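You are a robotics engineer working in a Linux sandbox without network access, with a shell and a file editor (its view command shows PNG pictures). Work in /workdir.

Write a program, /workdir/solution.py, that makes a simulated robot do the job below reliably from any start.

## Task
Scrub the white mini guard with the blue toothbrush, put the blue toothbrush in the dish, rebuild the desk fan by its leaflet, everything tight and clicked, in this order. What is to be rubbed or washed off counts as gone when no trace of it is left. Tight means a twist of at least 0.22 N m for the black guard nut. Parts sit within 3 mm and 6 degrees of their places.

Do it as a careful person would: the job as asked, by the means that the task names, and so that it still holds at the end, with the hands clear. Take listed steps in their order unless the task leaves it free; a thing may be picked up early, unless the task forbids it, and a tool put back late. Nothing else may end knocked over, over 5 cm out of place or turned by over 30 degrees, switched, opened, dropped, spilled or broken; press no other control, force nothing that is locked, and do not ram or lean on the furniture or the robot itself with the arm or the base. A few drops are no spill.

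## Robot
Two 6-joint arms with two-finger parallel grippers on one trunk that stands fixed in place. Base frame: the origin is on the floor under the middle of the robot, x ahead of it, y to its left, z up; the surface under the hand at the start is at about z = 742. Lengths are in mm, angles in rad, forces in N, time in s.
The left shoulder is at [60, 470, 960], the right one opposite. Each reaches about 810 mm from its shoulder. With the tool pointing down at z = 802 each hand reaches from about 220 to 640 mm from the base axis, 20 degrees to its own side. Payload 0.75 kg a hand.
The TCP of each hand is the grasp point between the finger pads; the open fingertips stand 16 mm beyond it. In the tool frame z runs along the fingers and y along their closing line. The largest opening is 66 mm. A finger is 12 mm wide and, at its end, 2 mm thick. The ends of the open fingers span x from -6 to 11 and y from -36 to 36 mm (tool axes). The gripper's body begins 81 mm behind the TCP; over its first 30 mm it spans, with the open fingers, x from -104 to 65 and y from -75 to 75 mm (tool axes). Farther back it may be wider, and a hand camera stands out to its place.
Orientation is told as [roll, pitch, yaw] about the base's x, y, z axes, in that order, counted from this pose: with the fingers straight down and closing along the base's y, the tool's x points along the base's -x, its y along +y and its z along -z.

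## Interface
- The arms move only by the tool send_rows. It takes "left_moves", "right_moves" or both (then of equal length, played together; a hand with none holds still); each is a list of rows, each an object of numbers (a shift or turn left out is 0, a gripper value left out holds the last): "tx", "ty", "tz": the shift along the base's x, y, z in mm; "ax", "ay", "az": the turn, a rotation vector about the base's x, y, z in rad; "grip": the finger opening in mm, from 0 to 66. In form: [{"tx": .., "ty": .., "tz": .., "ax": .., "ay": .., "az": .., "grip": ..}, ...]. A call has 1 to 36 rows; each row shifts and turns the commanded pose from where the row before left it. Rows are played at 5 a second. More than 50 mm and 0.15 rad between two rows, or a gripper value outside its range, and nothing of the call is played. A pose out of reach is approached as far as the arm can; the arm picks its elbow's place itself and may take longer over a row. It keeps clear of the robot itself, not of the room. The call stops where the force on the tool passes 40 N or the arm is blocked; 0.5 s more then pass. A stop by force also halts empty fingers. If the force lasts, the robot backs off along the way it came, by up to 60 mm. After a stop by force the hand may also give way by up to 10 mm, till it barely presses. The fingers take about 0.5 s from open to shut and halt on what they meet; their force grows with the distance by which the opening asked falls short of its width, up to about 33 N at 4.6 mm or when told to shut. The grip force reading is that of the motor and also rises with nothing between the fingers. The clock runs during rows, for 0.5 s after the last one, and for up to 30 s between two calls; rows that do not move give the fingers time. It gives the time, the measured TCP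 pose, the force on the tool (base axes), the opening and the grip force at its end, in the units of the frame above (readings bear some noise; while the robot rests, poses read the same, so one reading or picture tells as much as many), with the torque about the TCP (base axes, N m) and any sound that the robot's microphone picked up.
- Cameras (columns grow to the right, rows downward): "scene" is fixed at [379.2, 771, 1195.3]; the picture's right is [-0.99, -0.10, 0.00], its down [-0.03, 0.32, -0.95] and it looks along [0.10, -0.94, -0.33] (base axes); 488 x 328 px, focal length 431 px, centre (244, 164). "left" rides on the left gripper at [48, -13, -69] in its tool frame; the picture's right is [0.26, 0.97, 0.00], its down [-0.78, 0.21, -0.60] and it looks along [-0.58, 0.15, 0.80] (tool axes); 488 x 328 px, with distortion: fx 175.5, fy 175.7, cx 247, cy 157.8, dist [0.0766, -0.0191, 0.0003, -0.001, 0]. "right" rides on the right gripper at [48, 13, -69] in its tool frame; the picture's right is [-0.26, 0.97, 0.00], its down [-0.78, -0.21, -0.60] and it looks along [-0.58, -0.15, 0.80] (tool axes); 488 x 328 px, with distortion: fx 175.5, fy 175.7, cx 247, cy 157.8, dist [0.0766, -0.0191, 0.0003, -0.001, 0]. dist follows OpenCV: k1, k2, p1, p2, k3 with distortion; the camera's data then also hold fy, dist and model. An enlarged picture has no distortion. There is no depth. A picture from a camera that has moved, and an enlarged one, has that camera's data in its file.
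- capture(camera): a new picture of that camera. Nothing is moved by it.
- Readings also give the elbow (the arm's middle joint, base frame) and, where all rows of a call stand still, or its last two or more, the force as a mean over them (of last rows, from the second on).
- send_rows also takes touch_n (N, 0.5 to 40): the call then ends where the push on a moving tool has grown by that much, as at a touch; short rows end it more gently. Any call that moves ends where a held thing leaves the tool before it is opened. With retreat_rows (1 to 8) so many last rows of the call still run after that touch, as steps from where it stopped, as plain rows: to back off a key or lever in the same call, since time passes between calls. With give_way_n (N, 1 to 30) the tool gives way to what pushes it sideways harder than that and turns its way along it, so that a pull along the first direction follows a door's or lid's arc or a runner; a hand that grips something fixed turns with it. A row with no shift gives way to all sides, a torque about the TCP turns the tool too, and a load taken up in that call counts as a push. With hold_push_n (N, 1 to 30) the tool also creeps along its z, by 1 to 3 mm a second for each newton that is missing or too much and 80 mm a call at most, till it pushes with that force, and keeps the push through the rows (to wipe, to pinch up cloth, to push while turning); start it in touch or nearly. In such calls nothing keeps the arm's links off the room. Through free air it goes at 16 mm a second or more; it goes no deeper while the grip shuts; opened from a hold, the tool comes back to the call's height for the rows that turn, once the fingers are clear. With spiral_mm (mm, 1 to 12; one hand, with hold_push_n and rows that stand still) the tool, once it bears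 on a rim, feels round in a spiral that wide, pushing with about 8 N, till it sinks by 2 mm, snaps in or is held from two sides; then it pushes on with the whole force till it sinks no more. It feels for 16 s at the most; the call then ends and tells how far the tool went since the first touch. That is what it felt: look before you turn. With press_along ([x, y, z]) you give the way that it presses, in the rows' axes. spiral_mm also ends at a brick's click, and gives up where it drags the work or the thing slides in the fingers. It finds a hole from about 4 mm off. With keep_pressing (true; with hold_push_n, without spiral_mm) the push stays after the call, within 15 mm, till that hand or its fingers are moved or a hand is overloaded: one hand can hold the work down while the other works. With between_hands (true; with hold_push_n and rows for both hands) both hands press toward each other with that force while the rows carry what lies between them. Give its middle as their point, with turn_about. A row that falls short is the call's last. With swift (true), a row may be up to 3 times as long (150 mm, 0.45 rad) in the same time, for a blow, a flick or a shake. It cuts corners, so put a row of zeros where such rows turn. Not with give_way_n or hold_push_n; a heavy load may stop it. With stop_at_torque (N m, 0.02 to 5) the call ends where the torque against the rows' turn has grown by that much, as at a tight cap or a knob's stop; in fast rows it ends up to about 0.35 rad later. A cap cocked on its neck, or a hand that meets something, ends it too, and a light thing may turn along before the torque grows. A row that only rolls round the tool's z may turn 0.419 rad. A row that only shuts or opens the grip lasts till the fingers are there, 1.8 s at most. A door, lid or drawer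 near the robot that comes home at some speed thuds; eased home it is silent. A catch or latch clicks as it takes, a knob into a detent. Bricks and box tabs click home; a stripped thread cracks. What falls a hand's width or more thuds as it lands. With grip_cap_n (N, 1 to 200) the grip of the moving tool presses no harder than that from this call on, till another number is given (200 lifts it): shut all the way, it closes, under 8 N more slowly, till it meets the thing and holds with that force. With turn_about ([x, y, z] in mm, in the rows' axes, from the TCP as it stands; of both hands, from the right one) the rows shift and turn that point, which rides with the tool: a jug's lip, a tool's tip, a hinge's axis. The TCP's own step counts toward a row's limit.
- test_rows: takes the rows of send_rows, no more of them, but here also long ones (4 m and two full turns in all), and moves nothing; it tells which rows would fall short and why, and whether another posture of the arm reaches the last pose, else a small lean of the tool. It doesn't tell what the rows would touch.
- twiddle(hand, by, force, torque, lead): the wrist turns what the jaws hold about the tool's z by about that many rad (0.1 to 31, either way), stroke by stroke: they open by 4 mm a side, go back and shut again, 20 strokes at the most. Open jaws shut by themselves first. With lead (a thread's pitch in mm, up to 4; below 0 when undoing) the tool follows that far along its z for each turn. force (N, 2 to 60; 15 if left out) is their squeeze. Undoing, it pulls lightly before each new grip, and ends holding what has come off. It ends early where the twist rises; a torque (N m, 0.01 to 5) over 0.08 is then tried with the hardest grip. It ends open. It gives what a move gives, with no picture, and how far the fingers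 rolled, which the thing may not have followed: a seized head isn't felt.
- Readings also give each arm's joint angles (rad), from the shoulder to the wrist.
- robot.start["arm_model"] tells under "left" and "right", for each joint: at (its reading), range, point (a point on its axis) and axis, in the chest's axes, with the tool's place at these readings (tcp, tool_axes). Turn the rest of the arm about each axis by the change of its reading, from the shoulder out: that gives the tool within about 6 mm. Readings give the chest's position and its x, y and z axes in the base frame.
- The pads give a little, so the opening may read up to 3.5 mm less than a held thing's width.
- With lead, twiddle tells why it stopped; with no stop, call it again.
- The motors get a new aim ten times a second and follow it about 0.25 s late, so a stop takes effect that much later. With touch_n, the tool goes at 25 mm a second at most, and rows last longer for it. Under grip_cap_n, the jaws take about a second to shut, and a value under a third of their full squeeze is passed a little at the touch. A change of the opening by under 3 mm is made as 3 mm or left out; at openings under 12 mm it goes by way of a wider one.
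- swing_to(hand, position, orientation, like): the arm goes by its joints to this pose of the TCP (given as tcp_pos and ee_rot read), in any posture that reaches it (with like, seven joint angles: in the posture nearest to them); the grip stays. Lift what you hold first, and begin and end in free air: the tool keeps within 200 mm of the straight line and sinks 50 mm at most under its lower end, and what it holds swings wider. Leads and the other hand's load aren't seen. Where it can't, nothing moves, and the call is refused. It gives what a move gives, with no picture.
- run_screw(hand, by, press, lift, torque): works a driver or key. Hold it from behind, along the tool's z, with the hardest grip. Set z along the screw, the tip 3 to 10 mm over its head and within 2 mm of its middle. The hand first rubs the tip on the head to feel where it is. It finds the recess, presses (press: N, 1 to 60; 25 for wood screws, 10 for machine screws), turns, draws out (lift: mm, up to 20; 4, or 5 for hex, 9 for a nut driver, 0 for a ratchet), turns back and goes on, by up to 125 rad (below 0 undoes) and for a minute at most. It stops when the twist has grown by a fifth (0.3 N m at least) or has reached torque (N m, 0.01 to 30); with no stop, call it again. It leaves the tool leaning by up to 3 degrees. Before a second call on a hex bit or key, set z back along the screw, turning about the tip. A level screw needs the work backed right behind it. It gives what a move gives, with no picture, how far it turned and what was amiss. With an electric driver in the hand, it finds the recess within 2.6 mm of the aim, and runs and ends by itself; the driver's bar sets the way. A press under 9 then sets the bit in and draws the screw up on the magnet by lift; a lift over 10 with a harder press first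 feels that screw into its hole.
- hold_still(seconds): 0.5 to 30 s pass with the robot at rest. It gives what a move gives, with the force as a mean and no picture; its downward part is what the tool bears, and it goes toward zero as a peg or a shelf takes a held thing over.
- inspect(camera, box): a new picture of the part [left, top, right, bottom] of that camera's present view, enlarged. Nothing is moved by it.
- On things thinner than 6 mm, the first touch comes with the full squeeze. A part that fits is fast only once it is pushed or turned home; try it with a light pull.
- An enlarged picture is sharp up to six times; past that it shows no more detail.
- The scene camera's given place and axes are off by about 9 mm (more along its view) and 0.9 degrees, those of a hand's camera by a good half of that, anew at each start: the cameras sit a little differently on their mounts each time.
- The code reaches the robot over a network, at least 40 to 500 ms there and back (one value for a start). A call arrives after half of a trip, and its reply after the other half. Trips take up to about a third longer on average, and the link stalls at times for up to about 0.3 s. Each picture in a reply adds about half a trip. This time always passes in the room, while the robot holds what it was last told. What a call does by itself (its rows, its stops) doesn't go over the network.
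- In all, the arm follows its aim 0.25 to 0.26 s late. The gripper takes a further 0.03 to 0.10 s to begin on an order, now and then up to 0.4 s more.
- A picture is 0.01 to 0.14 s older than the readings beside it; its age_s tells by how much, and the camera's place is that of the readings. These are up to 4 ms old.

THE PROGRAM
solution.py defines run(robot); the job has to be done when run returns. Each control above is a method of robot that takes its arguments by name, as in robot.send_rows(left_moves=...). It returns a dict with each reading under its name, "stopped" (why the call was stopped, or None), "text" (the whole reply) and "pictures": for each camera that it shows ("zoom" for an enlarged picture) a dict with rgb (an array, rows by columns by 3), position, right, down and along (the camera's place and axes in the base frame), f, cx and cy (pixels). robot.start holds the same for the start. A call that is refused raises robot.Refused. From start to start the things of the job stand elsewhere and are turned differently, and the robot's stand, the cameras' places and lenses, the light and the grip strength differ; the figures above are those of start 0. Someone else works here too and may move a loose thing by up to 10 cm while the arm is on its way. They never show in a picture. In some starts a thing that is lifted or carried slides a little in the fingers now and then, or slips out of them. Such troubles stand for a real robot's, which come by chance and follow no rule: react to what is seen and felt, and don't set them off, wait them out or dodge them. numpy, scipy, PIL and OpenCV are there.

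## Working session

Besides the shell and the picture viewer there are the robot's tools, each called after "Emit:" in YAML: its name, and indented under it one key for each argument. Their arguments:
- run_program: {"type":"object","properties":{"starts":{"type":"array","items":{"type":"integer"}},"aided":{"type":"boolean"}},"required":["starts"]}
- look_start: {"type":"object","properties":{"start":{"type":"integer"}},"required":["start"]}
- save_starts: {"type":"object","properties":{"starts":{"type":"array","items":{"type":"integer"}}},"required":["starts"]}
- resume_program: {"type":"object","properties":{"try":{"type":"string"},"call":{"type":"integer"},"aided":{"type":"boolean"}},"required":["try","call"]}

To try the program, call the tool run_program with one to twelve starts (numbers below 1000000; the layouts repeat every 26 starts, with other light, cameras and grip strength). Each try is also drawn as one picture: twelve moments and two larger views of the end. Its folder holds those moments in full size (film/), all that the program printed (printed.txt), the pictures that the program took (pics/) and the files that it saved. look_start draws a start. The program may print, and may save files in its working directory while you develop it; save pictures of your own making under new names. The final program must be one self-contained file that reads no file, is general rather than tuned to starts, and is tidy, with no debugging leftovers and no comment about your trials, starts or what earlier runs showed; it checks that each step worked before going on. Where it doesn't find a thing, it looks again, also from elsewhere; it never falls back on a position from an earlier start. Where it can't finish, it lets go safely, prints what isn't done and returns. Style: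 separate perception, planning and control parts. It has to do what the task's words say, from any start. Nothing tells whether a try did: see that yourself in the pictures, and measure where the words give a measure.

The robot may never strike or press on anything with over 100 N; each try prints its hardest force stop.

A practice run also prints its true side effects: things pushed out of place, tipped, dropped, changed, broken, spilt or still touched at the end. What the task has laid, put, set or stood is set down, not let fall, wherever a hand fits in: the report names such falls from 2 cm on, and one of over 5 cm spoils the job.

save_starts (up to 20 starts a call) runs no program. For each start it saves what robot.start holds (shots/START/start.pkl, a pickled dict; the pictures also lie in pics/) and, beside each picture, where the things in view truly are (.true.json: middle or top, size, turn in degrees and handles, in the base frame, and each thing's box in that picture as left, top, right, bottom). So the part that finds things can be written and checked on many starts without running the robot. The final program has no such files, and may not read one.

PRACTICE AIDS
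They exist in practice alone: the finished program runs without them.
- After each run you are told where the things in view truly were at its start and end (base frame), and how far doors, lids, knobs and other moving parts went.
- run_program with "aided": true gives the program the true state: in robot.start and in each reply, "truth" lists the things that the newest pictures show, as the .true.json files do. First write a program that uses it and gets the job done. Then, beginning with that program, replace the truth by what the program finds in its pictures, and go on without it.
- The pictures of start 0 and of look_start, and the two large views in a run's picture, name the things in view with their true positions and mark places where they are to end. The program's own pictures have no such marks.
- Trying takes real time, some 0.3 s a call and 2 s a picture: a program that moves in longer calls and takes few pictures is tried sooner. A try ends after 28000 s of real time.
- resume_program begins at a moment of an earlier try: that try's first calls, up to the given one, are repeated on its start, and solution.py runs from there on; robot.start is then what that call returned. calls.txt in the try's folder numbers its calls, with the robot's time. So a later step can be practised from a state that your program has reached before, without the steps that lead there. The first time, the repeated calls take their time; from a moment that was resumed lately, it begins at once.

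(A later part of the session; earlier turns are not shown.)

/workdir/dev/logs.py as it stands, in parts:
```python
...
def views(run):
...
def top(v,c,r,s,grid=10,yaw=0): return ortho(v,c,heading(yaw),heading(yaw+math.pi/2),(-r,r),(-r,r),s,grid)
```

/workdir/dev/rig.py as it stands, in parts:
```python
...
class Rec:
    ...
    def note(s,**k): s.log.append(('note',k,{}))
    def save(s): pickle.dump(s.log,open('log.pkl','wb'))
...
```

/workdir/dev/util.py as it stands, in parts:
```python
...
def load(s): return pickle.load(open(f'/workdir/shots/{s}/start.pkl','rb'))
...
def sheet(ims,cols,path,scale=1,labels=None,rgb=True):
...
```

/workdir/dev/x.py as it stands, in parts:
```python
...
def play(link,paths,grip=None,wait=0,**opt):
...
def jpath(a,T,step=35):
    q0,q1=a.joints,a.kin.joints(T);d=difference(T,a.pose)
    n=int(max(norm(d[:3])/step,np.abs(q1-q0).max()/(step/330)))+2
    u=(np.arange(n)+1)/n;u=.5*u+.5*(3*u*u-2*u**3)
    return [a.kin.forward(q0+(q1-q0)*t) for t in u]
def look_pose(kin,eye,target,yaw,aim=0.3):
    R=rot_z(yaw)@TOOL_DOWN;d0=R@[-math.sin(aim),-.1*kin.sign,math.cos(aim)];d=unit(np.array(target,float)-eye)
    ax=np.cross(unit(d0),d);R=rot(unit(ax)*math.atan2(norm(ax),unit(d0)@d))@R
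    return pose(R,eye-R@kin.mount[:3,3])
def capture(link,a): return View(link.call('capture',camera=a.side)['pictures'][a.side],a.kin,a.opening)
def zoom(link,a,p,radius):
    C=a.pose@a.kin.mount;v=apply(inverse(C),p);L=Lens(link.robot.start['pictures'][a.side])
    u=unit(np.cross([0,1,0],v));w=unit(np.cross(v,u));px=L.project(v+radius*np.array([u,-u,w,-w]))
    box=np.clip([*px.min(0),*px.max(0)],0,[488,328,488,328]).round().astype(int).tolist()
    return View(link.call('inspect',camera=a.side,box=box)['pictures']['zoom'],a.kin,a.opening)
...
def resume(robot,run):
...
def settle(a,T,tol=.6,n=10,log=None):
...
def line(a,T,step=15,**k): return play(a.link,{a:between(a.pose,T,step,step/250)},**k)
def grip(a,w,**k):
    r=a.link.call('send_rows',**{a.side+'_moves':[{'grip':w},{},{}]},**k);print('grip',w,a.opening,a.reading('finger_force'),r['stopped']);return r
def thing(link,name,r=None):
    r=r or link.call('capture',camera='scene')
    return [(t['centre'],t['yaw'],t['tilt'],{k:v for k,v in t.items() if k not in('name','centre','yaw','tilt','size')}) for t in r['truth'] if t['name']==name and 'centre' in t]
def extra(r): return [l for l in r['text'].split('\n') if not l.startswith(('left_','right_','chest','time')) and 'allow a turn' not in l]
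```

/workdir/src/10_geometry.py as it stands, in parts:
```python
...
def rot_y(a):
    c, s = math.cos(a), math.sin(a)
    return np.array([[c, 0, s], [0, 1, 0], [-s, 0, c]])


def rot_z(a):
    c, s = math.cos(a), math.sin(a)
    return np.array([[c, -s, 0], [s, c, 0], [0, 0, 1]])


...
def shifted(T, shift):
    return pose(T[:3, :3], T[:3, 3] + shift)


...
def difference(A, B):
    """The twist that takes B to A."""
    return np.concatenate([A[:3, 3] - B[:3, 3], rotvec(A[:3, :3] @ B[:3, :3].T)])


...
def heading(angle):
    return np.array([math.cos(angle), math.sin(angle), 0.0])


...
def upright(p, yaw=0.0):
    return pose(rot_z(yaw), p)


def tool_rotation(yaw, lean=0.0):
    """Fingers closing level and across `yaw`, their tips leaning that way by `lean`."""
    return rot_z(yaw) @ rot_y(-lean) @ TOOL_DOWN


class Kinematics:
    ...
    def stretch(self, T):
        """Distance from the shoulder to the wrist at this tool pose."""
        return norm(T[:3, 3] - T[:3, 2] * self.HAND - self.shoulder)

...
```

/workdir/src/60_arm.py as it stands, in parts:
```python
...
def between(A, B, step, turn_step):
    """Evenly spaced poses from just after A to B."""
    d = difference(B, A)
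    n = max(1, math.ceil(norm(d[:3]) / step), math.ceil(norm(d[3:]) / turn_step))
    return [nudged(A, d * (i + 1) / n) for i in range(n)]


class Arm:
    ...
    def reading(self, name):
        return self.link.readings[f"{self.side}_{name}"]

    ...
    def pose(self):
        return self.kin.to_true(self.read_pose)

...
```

```bash
cd /workdir && cat dev/S.py dev/x.py dev/rig.py dev/logs.py dev/show.py dev/util.py solution.py
```

```text
import os
os.environ.setdefault('OMP_NUM_THREADS','1');os.environ.setdefault('OPENBLAS_NUM_THREADS','1')
import glob as _g
for _f in sorted(_g.glob('/workdir/src/*.py')): exec(compile(open(_f).read(),_f,'exec'),globals())
np.set_printoptions(precision=2,suppress=True,linewidth=200)
cv2.setNumThreads(1)
from S import *
import S,pickle,time
from rig import Rec
def clear(self):
    g=cv2.blur(self.rgb.max(2),(3,3))<75
    n,lab=cv2.connectedComponents(cv2.morphologyEx(g.astype(np.uint8),cv2.MORPH_OPEN,np.ones((5,5))))
    m=np.isin(lab,[i for i in np.unique(lab[-40:]) if i])
    return cv2.dilate(m.astype(np.uint8),np.ones((9,9)))==0
if not hasattr(View,'clear_of_fingers'): View.clear_of_fingers=clear
def play(link,paths,grip=None,wait=0,**opt):
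    R={a:a.rows(a.aims(p)) for a,p in paths.items()};n=max(map(len,R.values()))+wait
    for r in R.values():
        r+= [(r[-1][0],{})]*(n-len(r))
        if grip is not None: r[0][1]['grip']=grip
    for i in range(0,n,36):
        rep=link.call('send_rows',**{a.side+'_moves':[x[1] for x in r[i:i+36]] for a,r in R.items()},**opt)
        for a,r in R.items(): a.command=r[i:i+36][-1][0]
        if rep['stopped']: print('STOP',rep['stopped']);break
    return rep
def jpath(a,T,step=35):
    q0,q1=a.joints,a.kin.joints(T);d=difference(T,a.pose)
    n=int(max(norm(d[:3])/step,np.abs(q1-q0).max()/(step/330)))+2
    u=(np.arange(n)+1)/n;u=.5*u+.5*(3*u*u-2*u**3)
    return [a.kin.forward(q0+(q1-q0)*t) for t in u]
def look_pose(kin,eye,target,yaw,aim=0.3):
    R=rot_z(yaw)@TOOL_DOWN;d0=R@[-math.sin(aim),-.1*kin.sign,math.cos(aim)];d=unit(np.array(target,float)-eye)
    ax=np.cross(unit(d0),d);R=rot(unit(ax)*math.atan2(norm(ax),unit(d0)@d))@R
    return pose(R,eye-R@kin.mount[:3,3])
def capture(link,a): return View(link.call('capture',camera=a.side)['pictures'][a.side],a.kin,a.opening)
def zoom(link,a,p,radius):
    C=a.pose@a.kin.mount;v=apply(inverse(C),p);L=Lens(link.robot.start['pictures'][a.side])
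    u=unit(np.cross([0,1,0],v));w=unit(np.cross(v,u));px=L.project(v+radius*np.array([u,-u,w,-w]))
    box=np.clip([*px.min(0),*px.max(0)],0,[488,328,488,328]).round().astype(int).tolist()
    return View(link.call('inspect',camera=a.side,box=box)['pictures']['zoom'],a.kin,a.opening)
CAL=[(300,200,1090,430,0,-1.1),(450,330,1060,480,100,-.8),(240,300,1050,560,150,-.5),(330,230,1150,620,-40,-.2),(470,220,1080,620,200,0),(250,220,1040,400,-60,.2),
     (330,400,1080,500,80,.5),(260,330,1140,560,-20,.8),(500,330,1060,560,0,1.1),(380,260,1050,400,200,1.4),(300,420,1100,560,200,1.6),(520,300,1120,420,-20,1.9),(400,330,1060,330,40,2.3),(460,280,1100,520,120,2.7)]
def setup(robot):
    link=Link(Rec(robot));arms={h:Arm(link,h) for h in SIDES}
    for a in arms.values(): a.anchor()
    V=[]
    for x,y,z,tx,ty,yaw in CAL:
        play(link,{a:jpath(a,look_pose(a.kin,np.array([x,-y*a.kin.sign,z]),[tx,-ty*a.kin.sign,750],yaw*a.kin.sign)) for a in arms.values()},wait=2)
        V+=[capture(link,a) for a in arms.values()]
    print('cal',calibrate(V,[a.kin for a in arms.values()]))
    link.robot.note(cal={h:(a.kin.joint_error,a.kin.mount_error) for h,a in arms.items()})
    for a in arms.values(): print(a.kin.joint_error*1000,a.kin.mount_error*[1,1,1,1e3,1e3,1e3])
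    return link,arms,V
if __name__=='__main__':
    k=Kinematics('right')
    for x,y,z,tx,ty,yaw in CAL:
        T=look_pose(k,np.array([x,-y,z]),[tx,-ty,750],yaw);print(T[:3,3],k.joints(T),apply(T,[-150,0,-120]))
def resume(robot,run):
    link=Link(Rec(robot));arms={h:Arm(link,h) for h in SIDES}
    L=pickle.load(open(S._g.glob(f'/workdir/runs/{run}*/log.pkl')[0],'rb'))
    link.robot.start=dict(link.robot.start,pictures=L[0][2]['pictures'])
    for n,k,r in L:
        if n=='note' and 'cal' in k:
            for h,(a,b) in k['cal'].items(): arms[h].kin.joint_error,arms[h].kin.mount_error=a,b
    link.robot.note(cal={h:(a.kin.joint_error,a.kin.mount_error) for h,a in arms.items()})
    link.call('hold_still',seconds=.5)
    for a in arms.values(): a.anchor()
    return link,arms['left'],arms['right']
def settle(a,T,tol=.6,n=10,log=None):
    before=None
    for i in range(n):
        e=difference(T,a.pose)
        if log is not None: log.append(e)
        if norm(e[:3])<tol and norm(e[3:])<.015: break
        q=a.joints;sag,band=a.sag_and_band(q)
        W=np.array([1,1,1,60,60,60])[:,None];J=a.kin.jacobian(q)*W
        dq=np.linalg.solve(J.T@J+np.diag([120,60,60,10,10,10])**2*(norm(e[:3])<2.5),J.T@(e*W[:,0]))
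        lead=a.kin.joints(a.command)+a.kin.joint_error-q-sag
        s=np.sign(dq)*(np.abs(dq)*norm(J.T)>.15)
        new=np.where(s!=0,s*np.maximum(s*lead+.08*band,.55*band)+dq,lead*.7)
        aim=a.kin.forward(q+sag+new-a.kin.joint_error)
        a.link.call('send_rows',**{a.side+'_moves':[r for _,r in a.rows([aim])]});a.command=aim
        a.lead=np.clip(new/band,-1,1)
    return i,difference(T,a.pose)
def line(a,T,step=15,**k): return play(a.link,{a:between(a.pose,T,step,step/250)},**k)
def grip(a,w,**k):
    r=a.link.call('send_rows',**{a.side+'_moves':[{'grip':w},{},{}]},**k);print('grip',w,a.opening,a.reading('finger_force'),r['stopped']);return r
def thing(link,name,r=None):
    r=r or link.call('capture',camera='scene')
    return [(t['centre'],t['yaw'],t['tilt'],{k:v for k,v in t.items() if k not in('name','centre','yaw','tilt','size')}) for t in r['truth'] if t['name']==name and 'centre' in t]
def extra(r): return [l for l in r['text'].split('\n') if not l.startswith(('left_','right_','chest','time')) and 'allow a turn' not in l]
import pickle,time,numpy as np
from kin import *
class Rec:
    def __init__(s,robot): s.r=robot;s.log=[('start',{},robot.start)];s.start=robot.start;s.Refused=robot.Refused
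    def __getattr__(s,n):
        def f(**k):
            r=getattr(s.r,n)(**k);s.log.append((n,k,r));return r
        return f
    def note(s,**k): s.log.append(('note',k,{}))
    def save(s): pickle.dump(s.log,open('log.pkl','wb'))
class Rig:
    def __init__(s,robot):
        s.r=Rec(robot);s.last=robot.start
        if 'left_tcp_pos' not in s.last: s.last=s.r.hold_still(seconds=.5)
        s.cmd={h:read_pose(s.last,h) for h in SG}
    def rows(s,h,T,n):
        d=(T[:3,3]-s.cmd[h][:3,3])/n;a=rv(T[:3,:3]@s.cmd[h][:3,:3].T)/n
        return [dict(zip(('tx','ty','tz','ax','ay','az'),map(float,[*d,*a]))) for i in range(n)]
    def go(s,step=35,wait=0,grip=None,opt={},**tg):
        n=1
        for h,T in tg.items():
            n=max(n,int(np.ceil(np.linalg.norm(T[:3,3]-s.cmd[h][:3,3])/step)),int(np.ceil(np.linalg.norm(rv(T[:3,:3]@s.cmd[h][:3,:3].T))/(step/300))))
        n=min(n,36-wait)
        k={h+'_moves':s.rows(h,T,n)+[{}]*wait for h,T in tg.items()}
        if grip is not None:
            for v in k.values(): v[0]['grip']=grip
        s.last=s.r.send_rows(**k,**opt)
        for h,T in tg.items(): s.cmd[h]=T.copy()
        s.r.note(cmd={h:T.copy() for h,T in s.cmd.items()})
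        if s.last['stopped']: print('STOP',s.last['stopped'])
        return s.last
from S import *
from util import *
def views(run):
    L=pickle.load(open(glob.glob(f'/workdir/runs/{run}*/log.pkl')[0],'rb'));K={h:Kinematics(h) for h in SIDES};out=[];name='cal'
    for n,k,r in L:
        if n=='note' and 'cal' in k:
            for h,(a,b) in k['cal'].items(): K[h].joint_error,K[h].mount_error=a,b
    last=None;call=-1
    for n,k,r in L:
        call+=n!='note'
        if 'left_tcp_pos' in r: last=r
        if n=='note' and 'name' in k: name=k['name']
        if n in('capture','inspect') and k['camera']!='scene':
            v=View(list(r['pictures'].values())[0],K[k['camera']],last[k['camera']+'_gripper_width']);v.name=name;v.truth=r.get('truth');v.call=call;v.side=k['camera'];out.append(v)
    return out,K,L
def tri(obs):
    A=np.zeros((3,3));b=np.zeros(3)
    for v,px in obs:
        d=v.directions([px])[0];P=np.eye(3)-np.outer(d,d);A+=P;b+=P@v.eye
    X=np.linalg.solve(A,b);return X,[round(float(norm(v.project(X)-px)),1) for v,px in obs]
def ortho(v,o,ex,ey,xr,yr,s,grid=10):
    xs=np.arange(xr[0],xr[1],1/s);ys=np.arange(yr[1],yr[0],-1/s)
    P=np.array(o,float)+xs[None,:,None]*np.array(ex,float)+ys[:,None,None]*np.array(ey,float)
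    px=v.project(P).astype(np.float32);im=cv2.remap(v.rgb,px[...,0],px[...,1],cv2.INTER_LINEAR);g=im.copy()
    if not grid: return im
    for x in range(int(math.ceil(xr[0]/grid))*grid,int(xr[1]),grid):
        c=int(round((x-xr[0])*s));cv2.line(g,(c,0),(c,9999),(0,0,255),1)
    for y in range(int(math.ceil(yr[0]/grid))*grid,int(yr[1]),grid):
        c=int(round((yr[1]-y)*s));cv2.line(g,(0,c),(9999,c),(0,0,255),1)
    im=cv2.addWeighted(im,.65,g,.35,0);k=grid*(1 if grid*s>28 else 2)
    for x in range(int(math.ceil(xr[0]/k))*k,int(xr[1]),k): cv2.putText(im,str(x),(int((x-xr[0])*s)+1,10),0,.35,(255,0,255),1)
    for y in range(int(math.ceil(yr[0]/k))*k,int(yr[1]),k): cv2.putText(im,str(y),(1,int((yr[1]-y)*s)-1),0,.35,(255,0,255),1)
    return im
def side(v,c,xr,yr,s,grid=10):
    d=np.array(c,float)-v.eye;return ortho(v,c,unit(np.cross(d,UP)),UP,xr,yr,s,grid)
def top(v,c,r,s,grid=10,yaw=0): return ortho(v,c,heading(yaw),heading(yaw+math.pi/2),(-r,r),(-r,r),s,grid)
from logs import *
import sys
V,K,L=views(sys.argv[1]);sel=eval('list(enumerate(V))['+(sys.argv[2] if len(sys.argv)>2 else ':')+']')
sheet([v.rgb for i,v in sel],int(sys.argv[3]) if len(sys.argv)>3 else 3,'../v/a.png',labels=[f'{i} {v.name}' for i,v in sel],scale=float(sys.argv[4]) if len(sys.argv)>4 else 1)
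import pickle,json,numpy as np,cv2,glob,os
def load(s): return pickle.load(open(f'/workdir/shots/{s}/start.pkl','rb'))
def truth(s):
    return json.load(open(f'/workdir/shots/{s}/pics/000_scene.true.json'))['things']
def sheet(ims,cols,path,scale=1,labels=None,rgb=True):
    out=[]
    H=max(i.shape[0] for i in ims);W=max(i.shape[1] for i in ims)
    for k,i in enumerate(ims):
        if i.ndim==2: i=np.dstack([i]*3)
        c=np.zeros((H,W,3),np.uint8);c[:i.shape[0],:i.shape[1]]=i
        if scale!=1: c=cv2.resize(c,None,fx=scale,fy=scale,interpolation=cv2.INTER_CUBIC if scale>1 else cv2.INTER_AREA)
        if labels is not None:
            cv2.putText(c,str(labels[k]),(3,16),0,0.55,(0,0,0),3);cv2.putText(c,str(labels[k]),(3,16),0,0.55,(255,255,0),1)
        out.append(c)
    while len(out)%cols: out.append(np.zeros_like(out[0]))
    g=np.vstack([np.hstack(out[r:r+cols]) for r in range(0,len(out),cols)])
    cv2.imwrite(path,g[:,:,::-1] if rgb else g)
import sys;sys.path.insert(0,'/workdir/dev')
from x import *
def run(robot):
    link,L,R=resume(robot,'008')
    B=upright([476.5,-304.8,744],math.radians(1));G=np.array([374,61,745.])
    g=pose(tool_rotation(0,.45),[-6,0,23])@pose(p=[-2,0,-8]);T=B@g
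    play(link,{R:jpath(R,shifted(T,[0,-30,160])),L:jpath(L,look_pose(L.kin,np.array([380,300,1000.]),G,-1.57))},grip=30)
    line(R,shifted(T,[0,0,25]));print(settle(R,shifted(T,[0,0,25])));line(R,T,6);print(settle(R,T))
    grip(R,0);line(R,shifted(T,[0,0,30]),8);print(thing(link,'blue toothbrush'))
    line(R,shifted(T,[0,-20,200]),25)
    link.robot.note(name='held');capture(link,R)
    def at(p,az=1.05,tilt=.3): return pose(rot_z(az)@rot_y(tilt),p)@pose(p=[-92,0,-3])@g
    p0=G+60*heading(.3)
    play(link,{R:jpath(R,at(p0+[0,0,190]))})
    line(R,at(p0+[0,0,10]));print(settle(R,at(p0+[0,0,10])));print('call',sum(n!='note' for n,_,_ in link.robot.log)-1)
    link.robot.note(name='dust');zoom(link,L,G,90)
    for k,(depth,n) in enumerate([(1,1),(3,1),(5,1),(8,1),(5,3)]):
        a=.3+k*.45;P=lambda r,z:at(G+r*heading(a)+[0,0,z])
        line(R,P(45,8));line(R,P(45,-depth),3)
        path=(between(P(45,-depth),P(72,-depth),7,1)+between(P(72,-depth),P(45,-depth),7,1))*n
        r=play(link,{R:path});print(depth,difference(R.pose,P(45,0)),R.reading('ft_force'),extra(r),thing(link,'blue toothbrush'),thing(link,'white mini guard'))
        zoom(link,L,G+60*heading(a),50)
        line(R,P(45,15))
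    line(R,P(-20,100));zoom(link,L,G,90);capture(link,R)
    link.robot.save()
```

```bash
cd /workdir && ls runs/009_start14 runs/009_start14/film && cat runs/009_start14/calls.txt | head -80 && cat runs/009_start14/printed.txt && cd dev && python3 show.py 009 : 3
```

```text
runs/009_start14:
calls.txt
film
film.png
log.pkl
pics
printed.txt
solution.py

runs/009_start14/film:
00_0s.png
01_14s.png
02_24s.png
03_36s.png
04_44s.png
05_50s.png
06_51s.png
07_57s.png
08_64s.png
09_65s.png
10_75s.png
11_79s.png
1 1.1 s hold_still
2 2.0 s swing_to
3 2.9 s swing_to
4 8.4 s send_rows
5 11.1 s send_rows
6 12.0 s send_rows
7 12.9 s send_rows
8 13.8 s send_rows
9 14.7 s send_rows
10 15.6 s send_rows
11 16.5 s send_rows
12 18.2 s send_rows
13 19.1 s send_rows
14 20.2 s send_rows
15 21.1 s send_rows
16 22.5 s send_rows
17 24.0 s send_rows
18 24.2 s capture
19 26.5 s send_rows
20 26.7 s capture
21 30.2 s send_rows
22 33.3 s send_rows
23 34.3 s send_rows
24 35.2 s send_rows
25 36.0 s send_rows
26 36.9 s send_rows
27 37.8 s send_rows
28 38.7 s send_rows
29 38.8 s inspect
30 40.0 s send_rows
31 41.3 s send_rows
32 43.5 s send_rows
33 43.7 s capture
34 43.9 s capture
35 44.2 s inspect
36 45.3 s send_rows
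37 46.5 s send_rows
38 48.2 s send_rows
39 50.5 s send_rows
40 50.7 s capture
41 50.9 s capture
42 51.1 s inspect
43 52.3 s send_rows
44 53.4 s send_rows
45 55.0 s send_rows
46 57.3 s send_rows
47 57.5 s capture
48 57.7 s capture
49 58.0 s inspect
50 59.1 s send_rows
51 60.2 s send_rows
52 62.1 s send_rows
53 64.4 s send_rows
54 64.5 s capture
55 64.8 s capture
56 65.0 s inspect
57 66.2 s send_rows
58 67.2 s send_rows
59 68.9 s send_rows
60 74.4 s send_rows
61 74.6 s capture
62 74.8 s capture
63 75.1 s inspect
64 76.2 s send_rows
65 78.5 s send_rows
66 78.6 s inspect
67 78.9 s capture
(6, array([ 0.19,  0.43,  0.12,  0.  , -0.  ,  0.  ]))
(3, array([ 0.1 ,  0.19,  0.42,  0.01,  0.  , -0.  ]))
grip 0 11.2 31.8 None
[([473.0, -306.0, 788.0], -179.0, 180, {'foot_top_z': [774.0, 802.0]})]
(6, array([-0.32,  0.13,  0.34,  0.  , -0.  ,  0.  ]))
call 28
1 [ 1.03 -0.34 -1.12  0.    0.   -0.  ] [3.8, 4.6, -1.9] [] [([375.0, 1.0, 782.0], -120.0, 166, {'foot_top_z': [746.0, 818.0]})] [([374.0, 56.0, 769.0], -9.0, 0, {'foot_top_z': [742.0, 796.0]})]
3 [ 0.86 -0.78 -2.9  -0.   -0.   -0.  ] [3.8, 5.7, -0.2] [] [([364.0, 18.0, 780.0], -120.0, 167, {'foot_top_z': [746.0, 814.0]})] [([377.0, 58.0, 769.0], -8.0, 0, {'foot_top_z': [742.0, 796.0]})]
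5 [-0.88 -0.72 -5.41 -0.    0.    0.  ] [2.2, 4.8, -1.8] [] [([346.0, 29.0, 778.0], -120.0, 169, {'foot_top_z': [746.0, 810.0]})] [([377.0, 61.0, 769.0], -9.0, 0, {'foot_top_z': [742.0, 796.0]})]
8 [-0.15 -0.31 -6.67 -0.   -0.    0.  ] [2.4, 4.0, -2.2] [] [([328.0, 33.0, 777.0], -120.0, 170, {'foot_top_z': [748.0, 807.0]})] [([376.0, 63.0, 769.0], -11.0, 0, {'foot_top_z': [742.0, 796.0]})]
5 [ 0.12 -0.07 -5.58 -0.    0.   -0.  ] [2.9, 5.7, -2.2] [] [([309.0, 27.0, 779.0], -120.0, 170, {'foot_top_z': [749.0, 809.0]})] [([376.0, 63.0, 769.0], -11.0, 0, {'foot_top_z': [742.0, 796.0]})]
```

View /workdir/v/a.png

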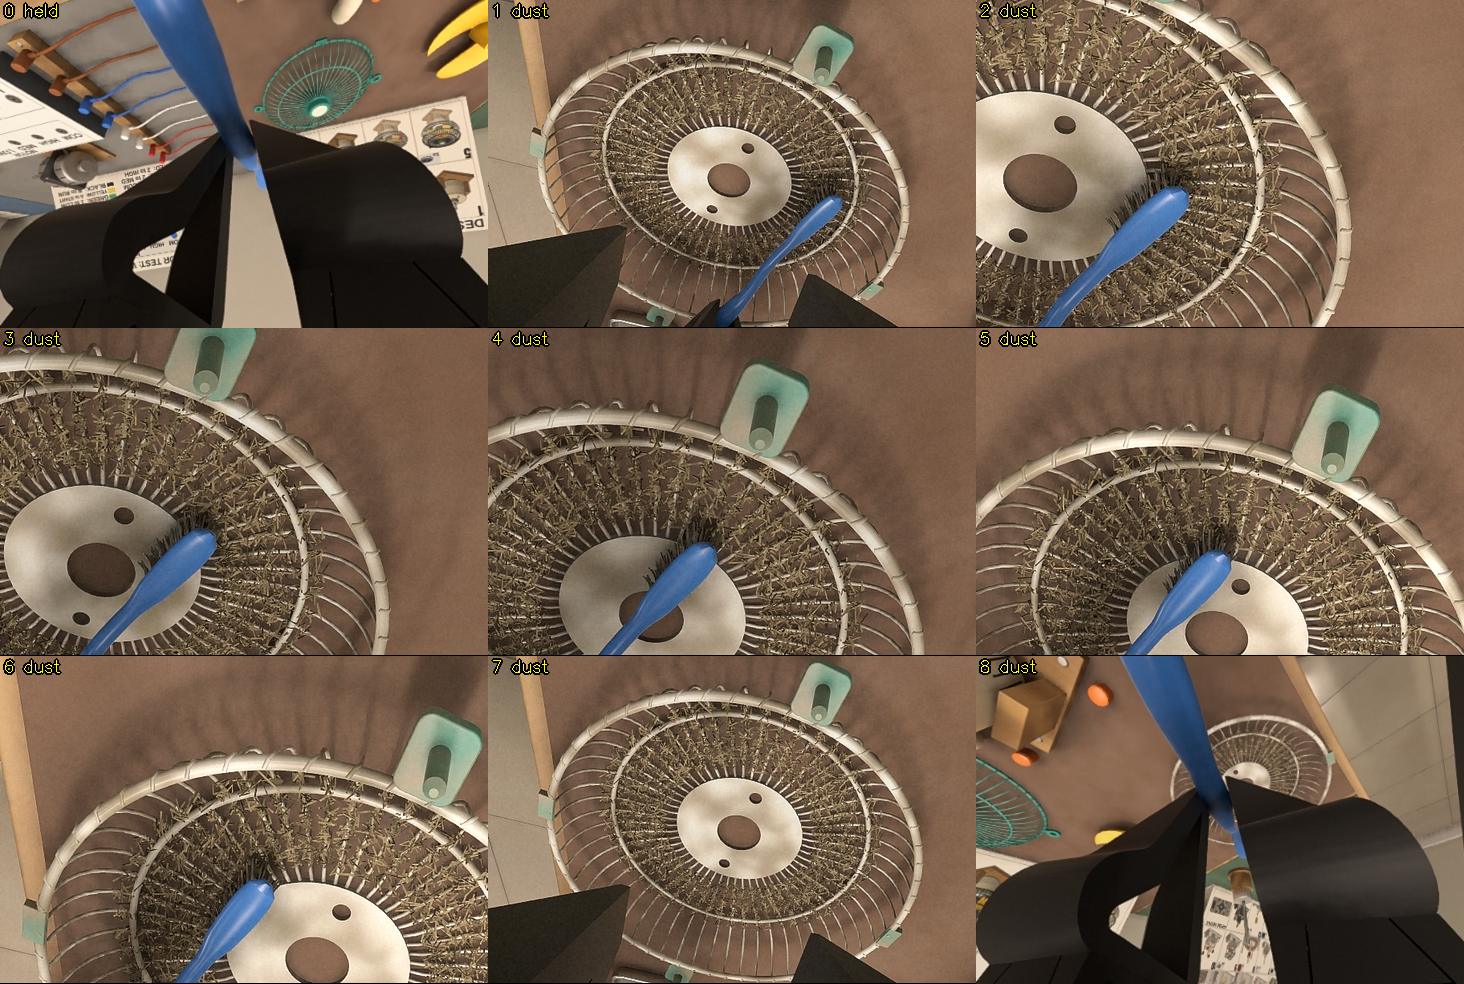

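View /workdir/start0/pics/000_scene.png

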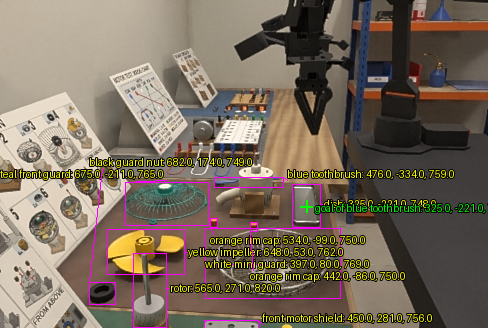

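```bash
cd /workdir && python3 -c "
import json;d=json.load(open('shots/14/pics/000_scene.true.json'))
for t in d['things']: print(t)
print({k:v for k,v in d.items() if k!='things'})
" | cut -c1-260
cat > solution.py <<'E'
import sys;sys.path.insert(0,'/workdir/dev')
from x import *
def run(robot):
    link,L,R=resume(robot,'008')
    B=upright([476.5,-304.8,744],math.radians(1));G=np.array([374,61,745.])
    g=pose(tool_rotation(0,.3),[72,0,9])@pose(p=[-2.5,0,-16]);T=B@g
    play(link,{R:jpath(R,shifted(T,[0,-30,160])),L:jpath(L,look_pose(L.kin,np.array([380,300,1000.]),G,-1.57))},grip=30)
    line(R,shifted(T,[0,0,25]));print(settle(R,shifted(T,[0,0,25])));line(R,T,6);print(settle(R,T))
    grip(R,0);line(R,shifted(T,[0,0,30]),8);print(thing(link,'blue toothbrush'))
    line(R,shifted(T,[0,-20,200]),25)
    link.robot.note(name='held');capture(link,R)
    def at(p,az=1.05,tilt=.2): return pose(rot_z(az)@rot_y(tilt),p)@pose(p=[-92,0,-3])@g
    p0=G+60*heading(.3)
    play(link,{R:jpath(R,at(p0+[0,0,190]))})
    line(R,at(p0+[0,0,10]));print(settle(R,at(p0+[0,0,10])));print('call',sum(n!='note' for n,_,_ in link.robot.log)-1)
    link.robot.note(name='dust');zoom(link,L,G,90)
    for k,(depth,n) in enumerate([(1,4),(3,4),(6,4),(10,4)]):
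        a=.3+k*.55;P=lambda r,z:at(G+r*heading(a)+[0,0,z])
        line(R,P(48,8));line(R,P(48,-depth),3)
        path=(between(P(48,-depth),P(70,-depth),8,1)+between(P(70,-depth),P(48,-depth),8,1))*n
        r=play(link,{R:path});print(depth,difference(R.pose,P(48,0)),R.reading('ft_force'),extra(r),thing(link,'blue toothbrush'),thing(link,'white mini guard'))
        line(R,P(48,15));line(R,P(10,15))
        zoom(link,L,G+60*heading(a),50)
    line(R,P(-20,100));zoom(link,L,G,90);capture(link,R)
    link.robot.save()
E
grep -n "" runs/008_start14/calls.txt | sed -n '40,50p'
```

```text
{'name': 'blue toothbrush', 'centre': [474.0, -308.0, 759.0], 'size': [190.0, 12.0, 27.0], 'yaw': -179.0, 'tilt': 180, 'foot_top_z': [745.0, 772.0], 'box': [215, 146, 279, 152]}
{'name': 'white mini guard', 'centre': [372.0, 59.0, 769.0], 'size': [212.0, 244.0, 54.0], 'yaw': -15.0, 'tilt': 0, 'foot_top_z': [742.0, 796.0], 'box': [184, 189, 285, 258]}
{'name': 'dish', 'top': [325.0, -221.0, 746.0], 'size': [219.0, 54.0], 'yaw': -90.0}
{'name': 'teal front guard', 'centre': [675.0, -211.0, 765.0], 'size': [212.0, 244.0, 47.0], 'yaw': -180.0, 'tilt': 0, 'foot_top_z': [741.0, 788.0], 'box': [131, 140, 204, 180]}
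{'name': 'black guard nut', 'centre': [643.0, 171.0, 749.0], 'size': [42.0, 42.0, 14.0], 'yaw': -83.0, 'tilt': 0, 'foot_top_z': [742.0, 756.0], 'box': [80, 229, 102, 245]}
{'name': 'yellow impeller', 'centre': [624.0, 33.0, 762.0], 'size': [147.0, 148.0, 40.0], 'yaw': 115.0, 'tilt': 0, 'foot_top_z': [742.0, 782.0], 'box': [103, 184, 170, 219]}
{'name': 'orange rim cap', 'centre': [529.0, -155.0, 750.0], 'size': [16.0, 16.0, 16.0], 'yaw': 61.0, 'tilt': 0, 'foot_top_z': [742.0, 758.0], 'box': [204, 170, 210, 178]}
{'name': 'orange rim cap', 'centre': [405.0, -120.0, 750.0], 'size': [16.0, 16.0, 16.0], 'yaw': -88.0, 'tilt': 0, 'foot_top_z': [742.0, 758.0], 'box': [245, 184, 251, 192]}
{'name': 'dish', 'centre': [325.0, -221.0, 748.0], 'size': [225.0, 60.0, 13.0], 'yaw': -90.0, 'tilt': 0, 'foot_top_z': [742.0, 755.0], 'box': [267, 154, 310, 199]}
{'name': 'yellow shaft cap', 'centre': [368.0, 251.0, 753.0], 'size': [15.0, 15.0, 23.0], 'yaw': 90.0, 'tilt': 0, 'foot_top_z': [742.0, 765.0], 'box': [192, 287, 202, 303]}
{'name': 'brass thumb nut', 'centre': [315.0, 250.0, 749.0], 'size': [18.0, 18.0, 14.0], 'yaw': 90.0, 'tilt': 0, 'foot_top_z': [742.0, 756.0], 'box': [221, 297, 232, 309]}
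{'name': 'brush rest', 'centre': [445.0, -308.0, 752.0], 'size': [26.0, 100.0, 20.0], 'yaw': -89.0, 'tilt': 0, 'foot_top_z': [742.0, 762.0], 'box': [258, 152, 274, 161]}
{'name': 'white thermal fuse', 'centre': [368.0, 306.0, 754.0], 'size': [14.0, 22.0, 24.0], 'yaw': -90.0, 'tilt': 0, 'foot_top_z': [742.0, 766.0], 'box': [174, 308, 191, 328]}
{'name': 'front motor shield', 'centre': [450.0, 281.0, 756.0], 'size': [80.0, 80.0, 29.0], 'yaw': -90.0, 'tilt': 0, 'foot_top_z': [742.0, 771.0], 'box': [113, 272, 176, 321]}
{'name': 'brass thumb nut', 'centre': [315.0, 302.0, 749.0], 'size': [18.0, 18.0, 14.0], 'yaw': 90.0, 'tilt': 0, 'foot_top_z': [742.0, 756.0], 'box': [209, 319, 220, 328]}
{'name': 'rotor', 'centre': [565.0, 271.0, 820.0], 'size': [45.0, 45.0, 135.0], 'yaw': 90.0, 'tilt': 0, 'foot_top_z': [753.0, 888.0], 'box': [73, 212, 102, 270]}
{'time_s': 0.0}
40:40 47.5 s capture
41:41 47.8 s capture
42:42 50.1 s send_rows
43:43 50.3 s capture
44:44 50.5 s capture
45:45 60.4 s send_rows
46:46 65.9 s send_rows
47:47 66.0 s inspect
48:48 70.6 s send_rows
49:49 70.8 s inspect
50:50 75.7 s send_rows
```

Emit:
resume_program:
  try: "008_start14"
  call: 44
  aided: true

```text
start 14: the program ran to its end; ended at 148 s after 74 calls; force stops 0; side effects: sf brush is still touched; picture: runs/010_start14/film.png
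truly, at the start (base frame, mm): blue toothbrush middle [474.0, -308.0, 759.0], turned -179.0 degrees; white mini guard middle [372.0, 59.0, 769.0], turned -15.0 degrees; dish top [325.0, -221.0, 746.0], turned -90.0 degrees; teal front guard middle [675.0, -211.0, 765.0], turned -180.0 degrees; black guard nut middle [643.0, 171.0, 749.0], turned -83.0 degrees; yellow impeller middle [624.0, 33.0, 762.0], turned 115.0 degrees; orange rim cap middle [529.0, -155.0, 750.0], turned 61.0 degrees; orange rim cap middle [405.0, -120.0, 750.0], turned -88.0 degrees; dish middle [325.0, -221.0, 748.0], turned -90.0 degrees; yellow shaft cap middle [368.0, 251.0, 753.0], turned 90.0 degrees; brass thumb nut middle [315.0, 250.0, 749.0], turned 90.0 degrees; brush rest middle [445.0, -308.0, 752.0], turned -89.0 degrees; white thermal fuse middle [368.0, 306.0, 754.0], turned -90.0 degrees; front motor shield middle [450.0, 281.0, 756.0], turned -90.0 degrees; brass thumb nut middle [315.0, 302.0, 749.0], turned 90.0 degrees; rotor middle [565.0, 271.0, 820.0], turned 90.0 degrees
truly, at the end (base frame, mm): blue toothbrush middle [336.0, -37.0, 878.0], turned -119.0 degrees; white mini guard middle [375.0, 59.0, 769.0], turned -38.0 degrees; dish top [325.0, -221.0, 746.0], turned -90.0 degrees; teal front guard middle [675.0, -211.0, 765.0], turned -180.0 degrees; black guard nut middle [643.0, 171.0, 749.0], turned -83.0 degrees; yellow impeller middle [624.0, 33.0, 762.0], turned 115.0 degrees; orange rim cap middle [529.0, -155.0, 750.0], turned 61.0 degrees; orange rim cap middle [405.0, -120.0, 750.0], turned -88.0 degrees; yellow shaft cap middle [368.0, 251.0, 753.0], turned 90.0 degrees; front motor shield middle [450.0, 281.0, 756.0], turned -90.0 degrees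; white thermal fuse middle [368.0, 306.0, 754.0], turned -90.0 degrees; brass thumb nut middle [315.0, 250.0, 749.0], turned 90.0 degrees; brass thumb nut middle [315.0, 302.0, 749.0], turned 90.0 degrees; black capacitor middle [377.0, 368.0, 757.0], turned -90.0 degrees; rotor middle [565.0, 271.0, 820.0], turned 90.0 degrees; brass thumb nut middle [315.0, 354.0, 749.0], turned 90.0 degrees
(5, array([ 0.12, -0.47, -0.11,  0.  ,  0.  , -0.  ]))
(9, array([-0.66, -0.01, -1.59, -0.  ,  0.  ,  0.  ]))
grip 0 10.9 32.0 None
[([473.0, -308.0, 788.0], -179.0, 179, {'foot_top_z': [773.0, 802.0]})]
(9, array([13.36, 20.48, -3.43, -0.  ,  0.  ,  0.  ]))
call 38
1 [ -7.1  -11.79   3.35   0.01  -0.    -0.  ] [-4.1, -5.0, 0.8] [] [([367.0, -14.0, 774.0], -119.0, 172, {'foot_top_z': [747.0, 801.0]})] [([375.0, 62.0, 769.0], -26.0, 0, {'foot_top_z': [742.0, 796.0]})]
3 [-12.21 -20.84   1.63   0.01  -0.     0.  ] [-3.0, -4.6, 1.1] [] [([348.0, -2.0, 773.0], -119.0, 171, {'foot_top_z': [745.0, 801.0]})] [([373.0, 61.0, 769.0], -32.0, 0, {'foot_top_z': [742.0, 796.0]})]
6 [ -9.39 -17.58   3.66   0.02  -0.01  -0.01] [-0.5, -0.4, 4.6] [] [([328.0, 15.0, 781.0], -119.0, 166, {'foot_top_z': [745.0, 817.0]})] [([375.0, 59.0, 769.0], -38.0, 0, {'foot_top_z': [742.0, 796.0]})]
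10 [-4.52 -3.25  1.47  0.02 -0.01 -0.  ] [0.6, 0.7, 8.1] [] [([307.0, 25.0, 775.0], -119.0, 170, {'foot_top_z': [745.0, 806.0]})] [([372.0, 60.0, 772.0], -41.0, 5, {'foot_top_z': [734.0, 810.0]})]
```

```bash
cd /workdir/dev && python3 show.py 010 : 3
```

```text
(no output)
```

View /workdir/v/a.png

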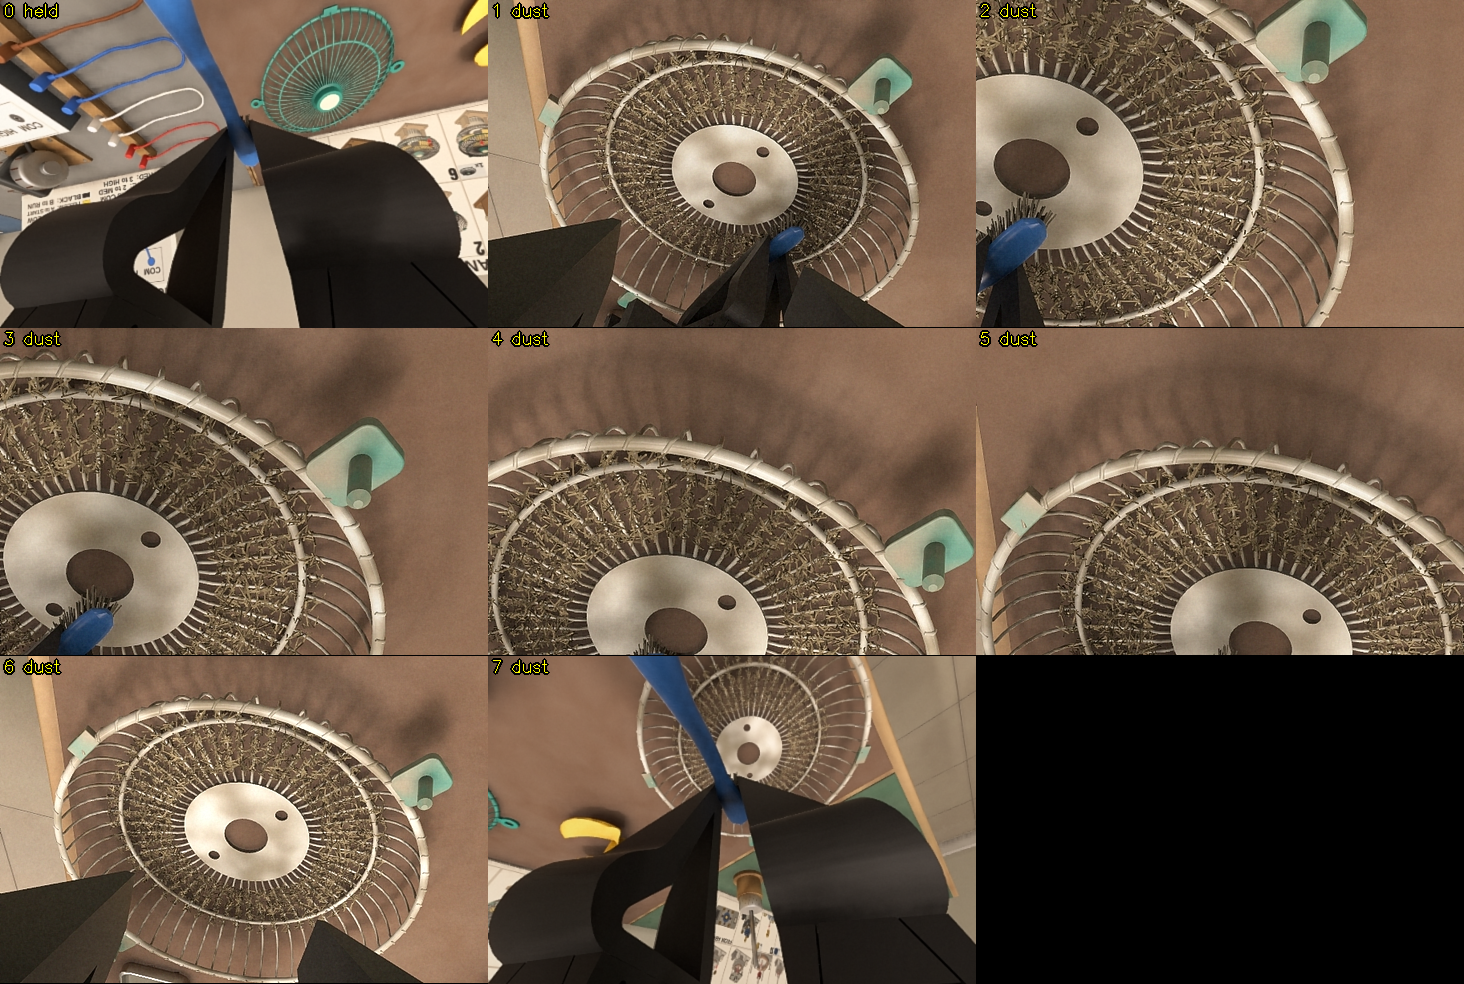

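```bash
cd /workdir/dev && cat > an7.py <<'E'
from logs import *
V,K,L=views('010');V9,_,_=views('009')
ims=[]
for v in (V9[1],V9[7],V[1],V[6]):
    t=[t for t in v.truth if t['name']=='white mini guard'][0];print(t)
    ims.append(top(v,[*t['centre'][:2],748],85,4,grid=0,yaw=math.radians(t['yaw'])))
sheet(ims,2,'../v/a.png')
E
python3 an7.py
```

```text
{'name': 'white mini guard', 'centre': [372.0, 59.0, 769.0], 'size': [212.0, 244.0, 54.0], 'yaw': -15.0, 'tilt': 0, 'foot_top_z': [742.0, 796.0]}
{'name': 'white mini guard', 'centre': [376.0, 63.0, 769.0], 'size': [212.0, 244.0, 54.0], 'yaw': -11.0, 'tilt': 0, 'foot_top_z': [742.0, 796.0]}
{'name': 'white mini guard', 'centre': [375.0, 62.0, 769.0], 'size': [212.0, 244.0, 54.0], 'yaw': -27.0, 'tilt': 0, 'foot_top_z': [742.0, 796.0]}
{'name': 'white mini guard', 'centre': [375.0, 59.0, 769.0], 'size': [212.0, 244.0, 54.0], 'yaw': -38.0, 'tilt': 0, 'foot_top_z': [742.0, 796.0]}
```

View /workdir/v/a.png

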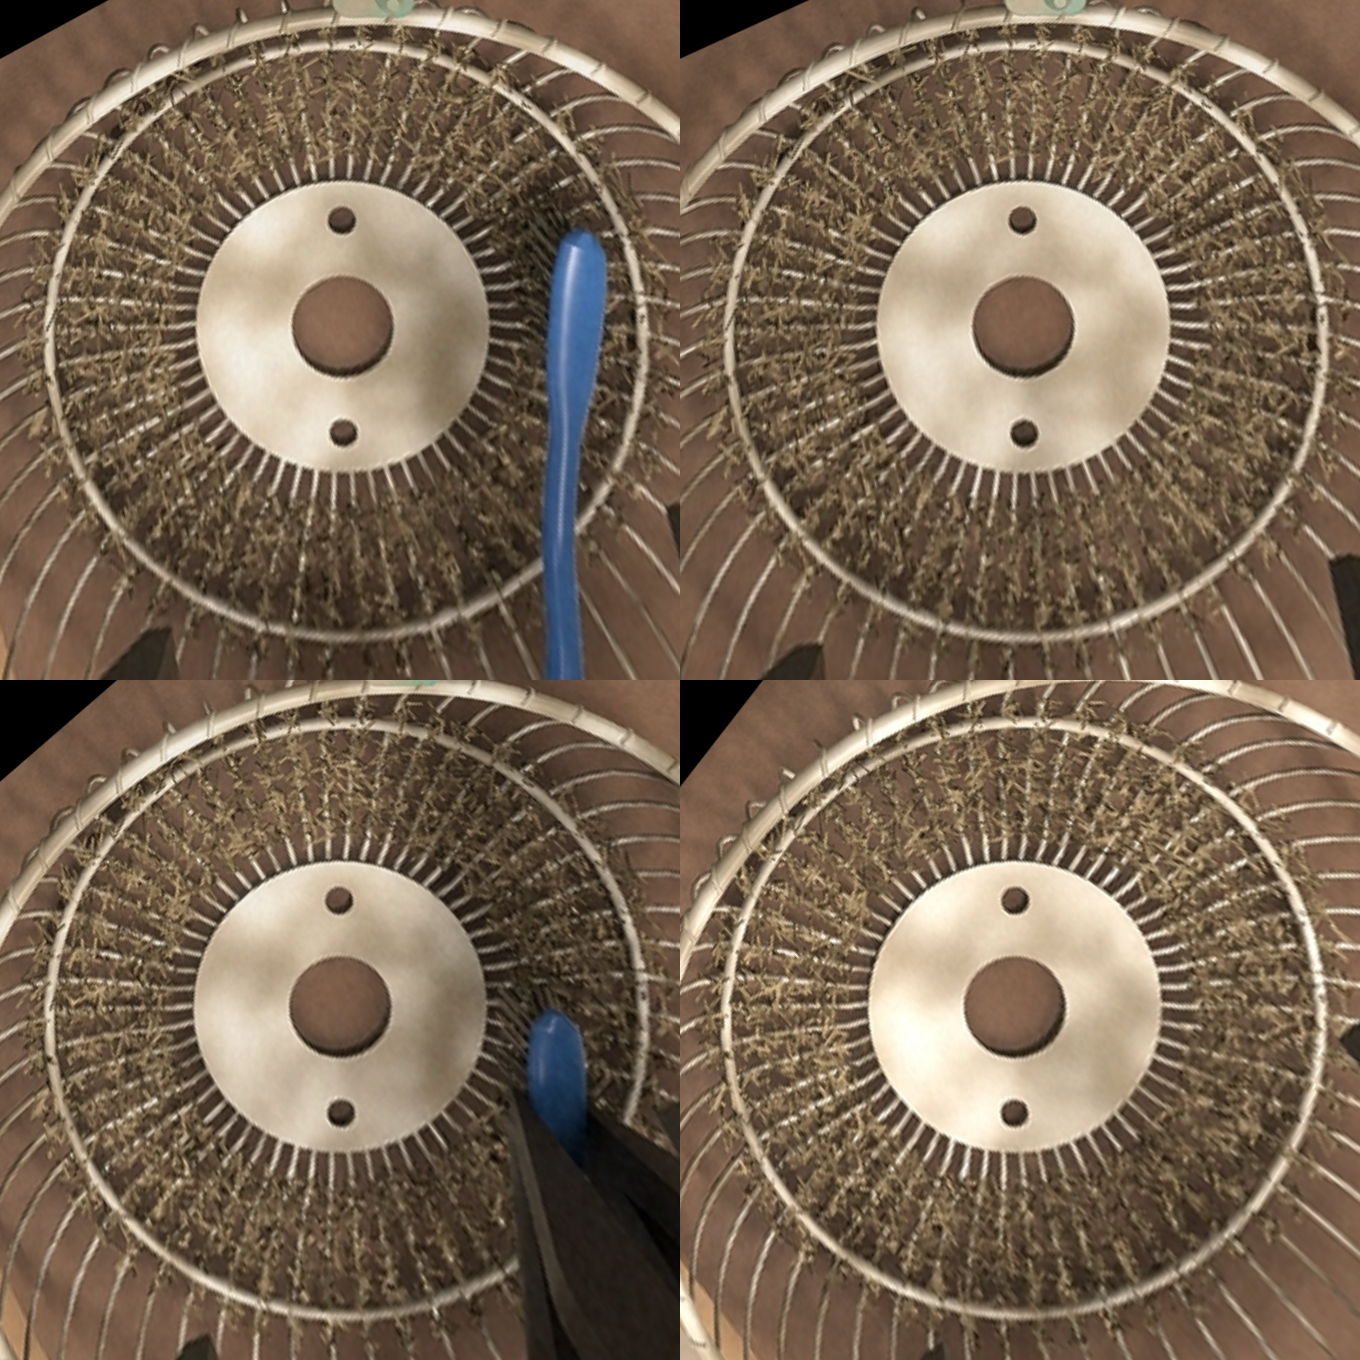

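```bash
cd /workdir && cat > solution.py <<'E'
import sys;sys.path.insert(0,'/workdir/dev')
from x import *
def run(robot):
    link,L,R=resume(robot,'008')
    B=upright([476.5,-304.8,744],math.radians(1));G=np.array([372.5,60,745.])
    g=pose(tool_rotation(0,.65),[72,0,11])@pose(p=[-2.5,0,-16]);T=B@g
    ta=math.radians(75);H=pose(tool_rotation(ta-math.pi,.6),G+108*heading(ta)+[0,0,27])@pose(p=[-2.5,0,-16])
    play(link,{R:jpath(R,shifted(T,[0,-30,160])),L:jpath(L,shifted(H,[0,0,120]))},grip=40)
    link.robot.note(name='dust');zoom(link,L,G,90)
    line(L,shifted(H,[0,0,35]));line(L,H,6);print(settle(L,H,1));grip(L,0)
    line(R,shifted(T,[0,0,25]));print(settle(R,shifted(T,[0,0,25]),1));line(R,T,6);print(settle(R,T,1,4))
    grip(R,0);line(R,shifted(T,[0,0,30]),8);print(thing(link,'blue toothbrush'),thing(link,'white mini guard'))
    line(R,shifted(T,[0,-20,200]),25)
    def at(p,az=.75,tilt=.3): return pose(rot_z(az)@rot_y(tilt),p)@pose(p=[-92,0,-3])@g
    p0=G+45*heading(.1)
    play(link,{R:jpath(R,at(p0+[0,0,190]))})
    line(R,at(p0+[0,0,15]));print(settle(R,at(p0+[0,0,15]),1));print('call',sum(n!='note' for n,_,_ in link.robot.log)-1)
    capture(link,L)
    for k,(depth,n) in enumerate([(2,5),(5,5),(5,10),(9,10)]):
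        a=.1;P=lambda r,z:at(G+r*heading(a)+[0,0,z])
        print(R.kin.stretch(P(72,0)))
        line(R,P(45,8));line(R,P(45,-depth),3)
        path=(between(P(45,-depth),P(72,-depth),9,1)+between(P(72,-depth),P(45,-depth),9,1))*n
        r=play(link,{R:path});print(depth,difference(R.pose,P(45,0)),R.reading('ft_force'),extra(r),thing(link,'blue toothbrush'),thing(link,'white mini guard'))
        zoom(link,L,G+60*heading(a),50)
        line(R,P(45,15));line(R,P(10,30))
        zoom(link,L,G+60*heading(a),50)
    line(R,P(-20,100));grip(L,40);line(L,shifted(H,[0,0,120]));zoom(link,L,G,90)
    link.robot.save()
E
```

```text
(no output)
```

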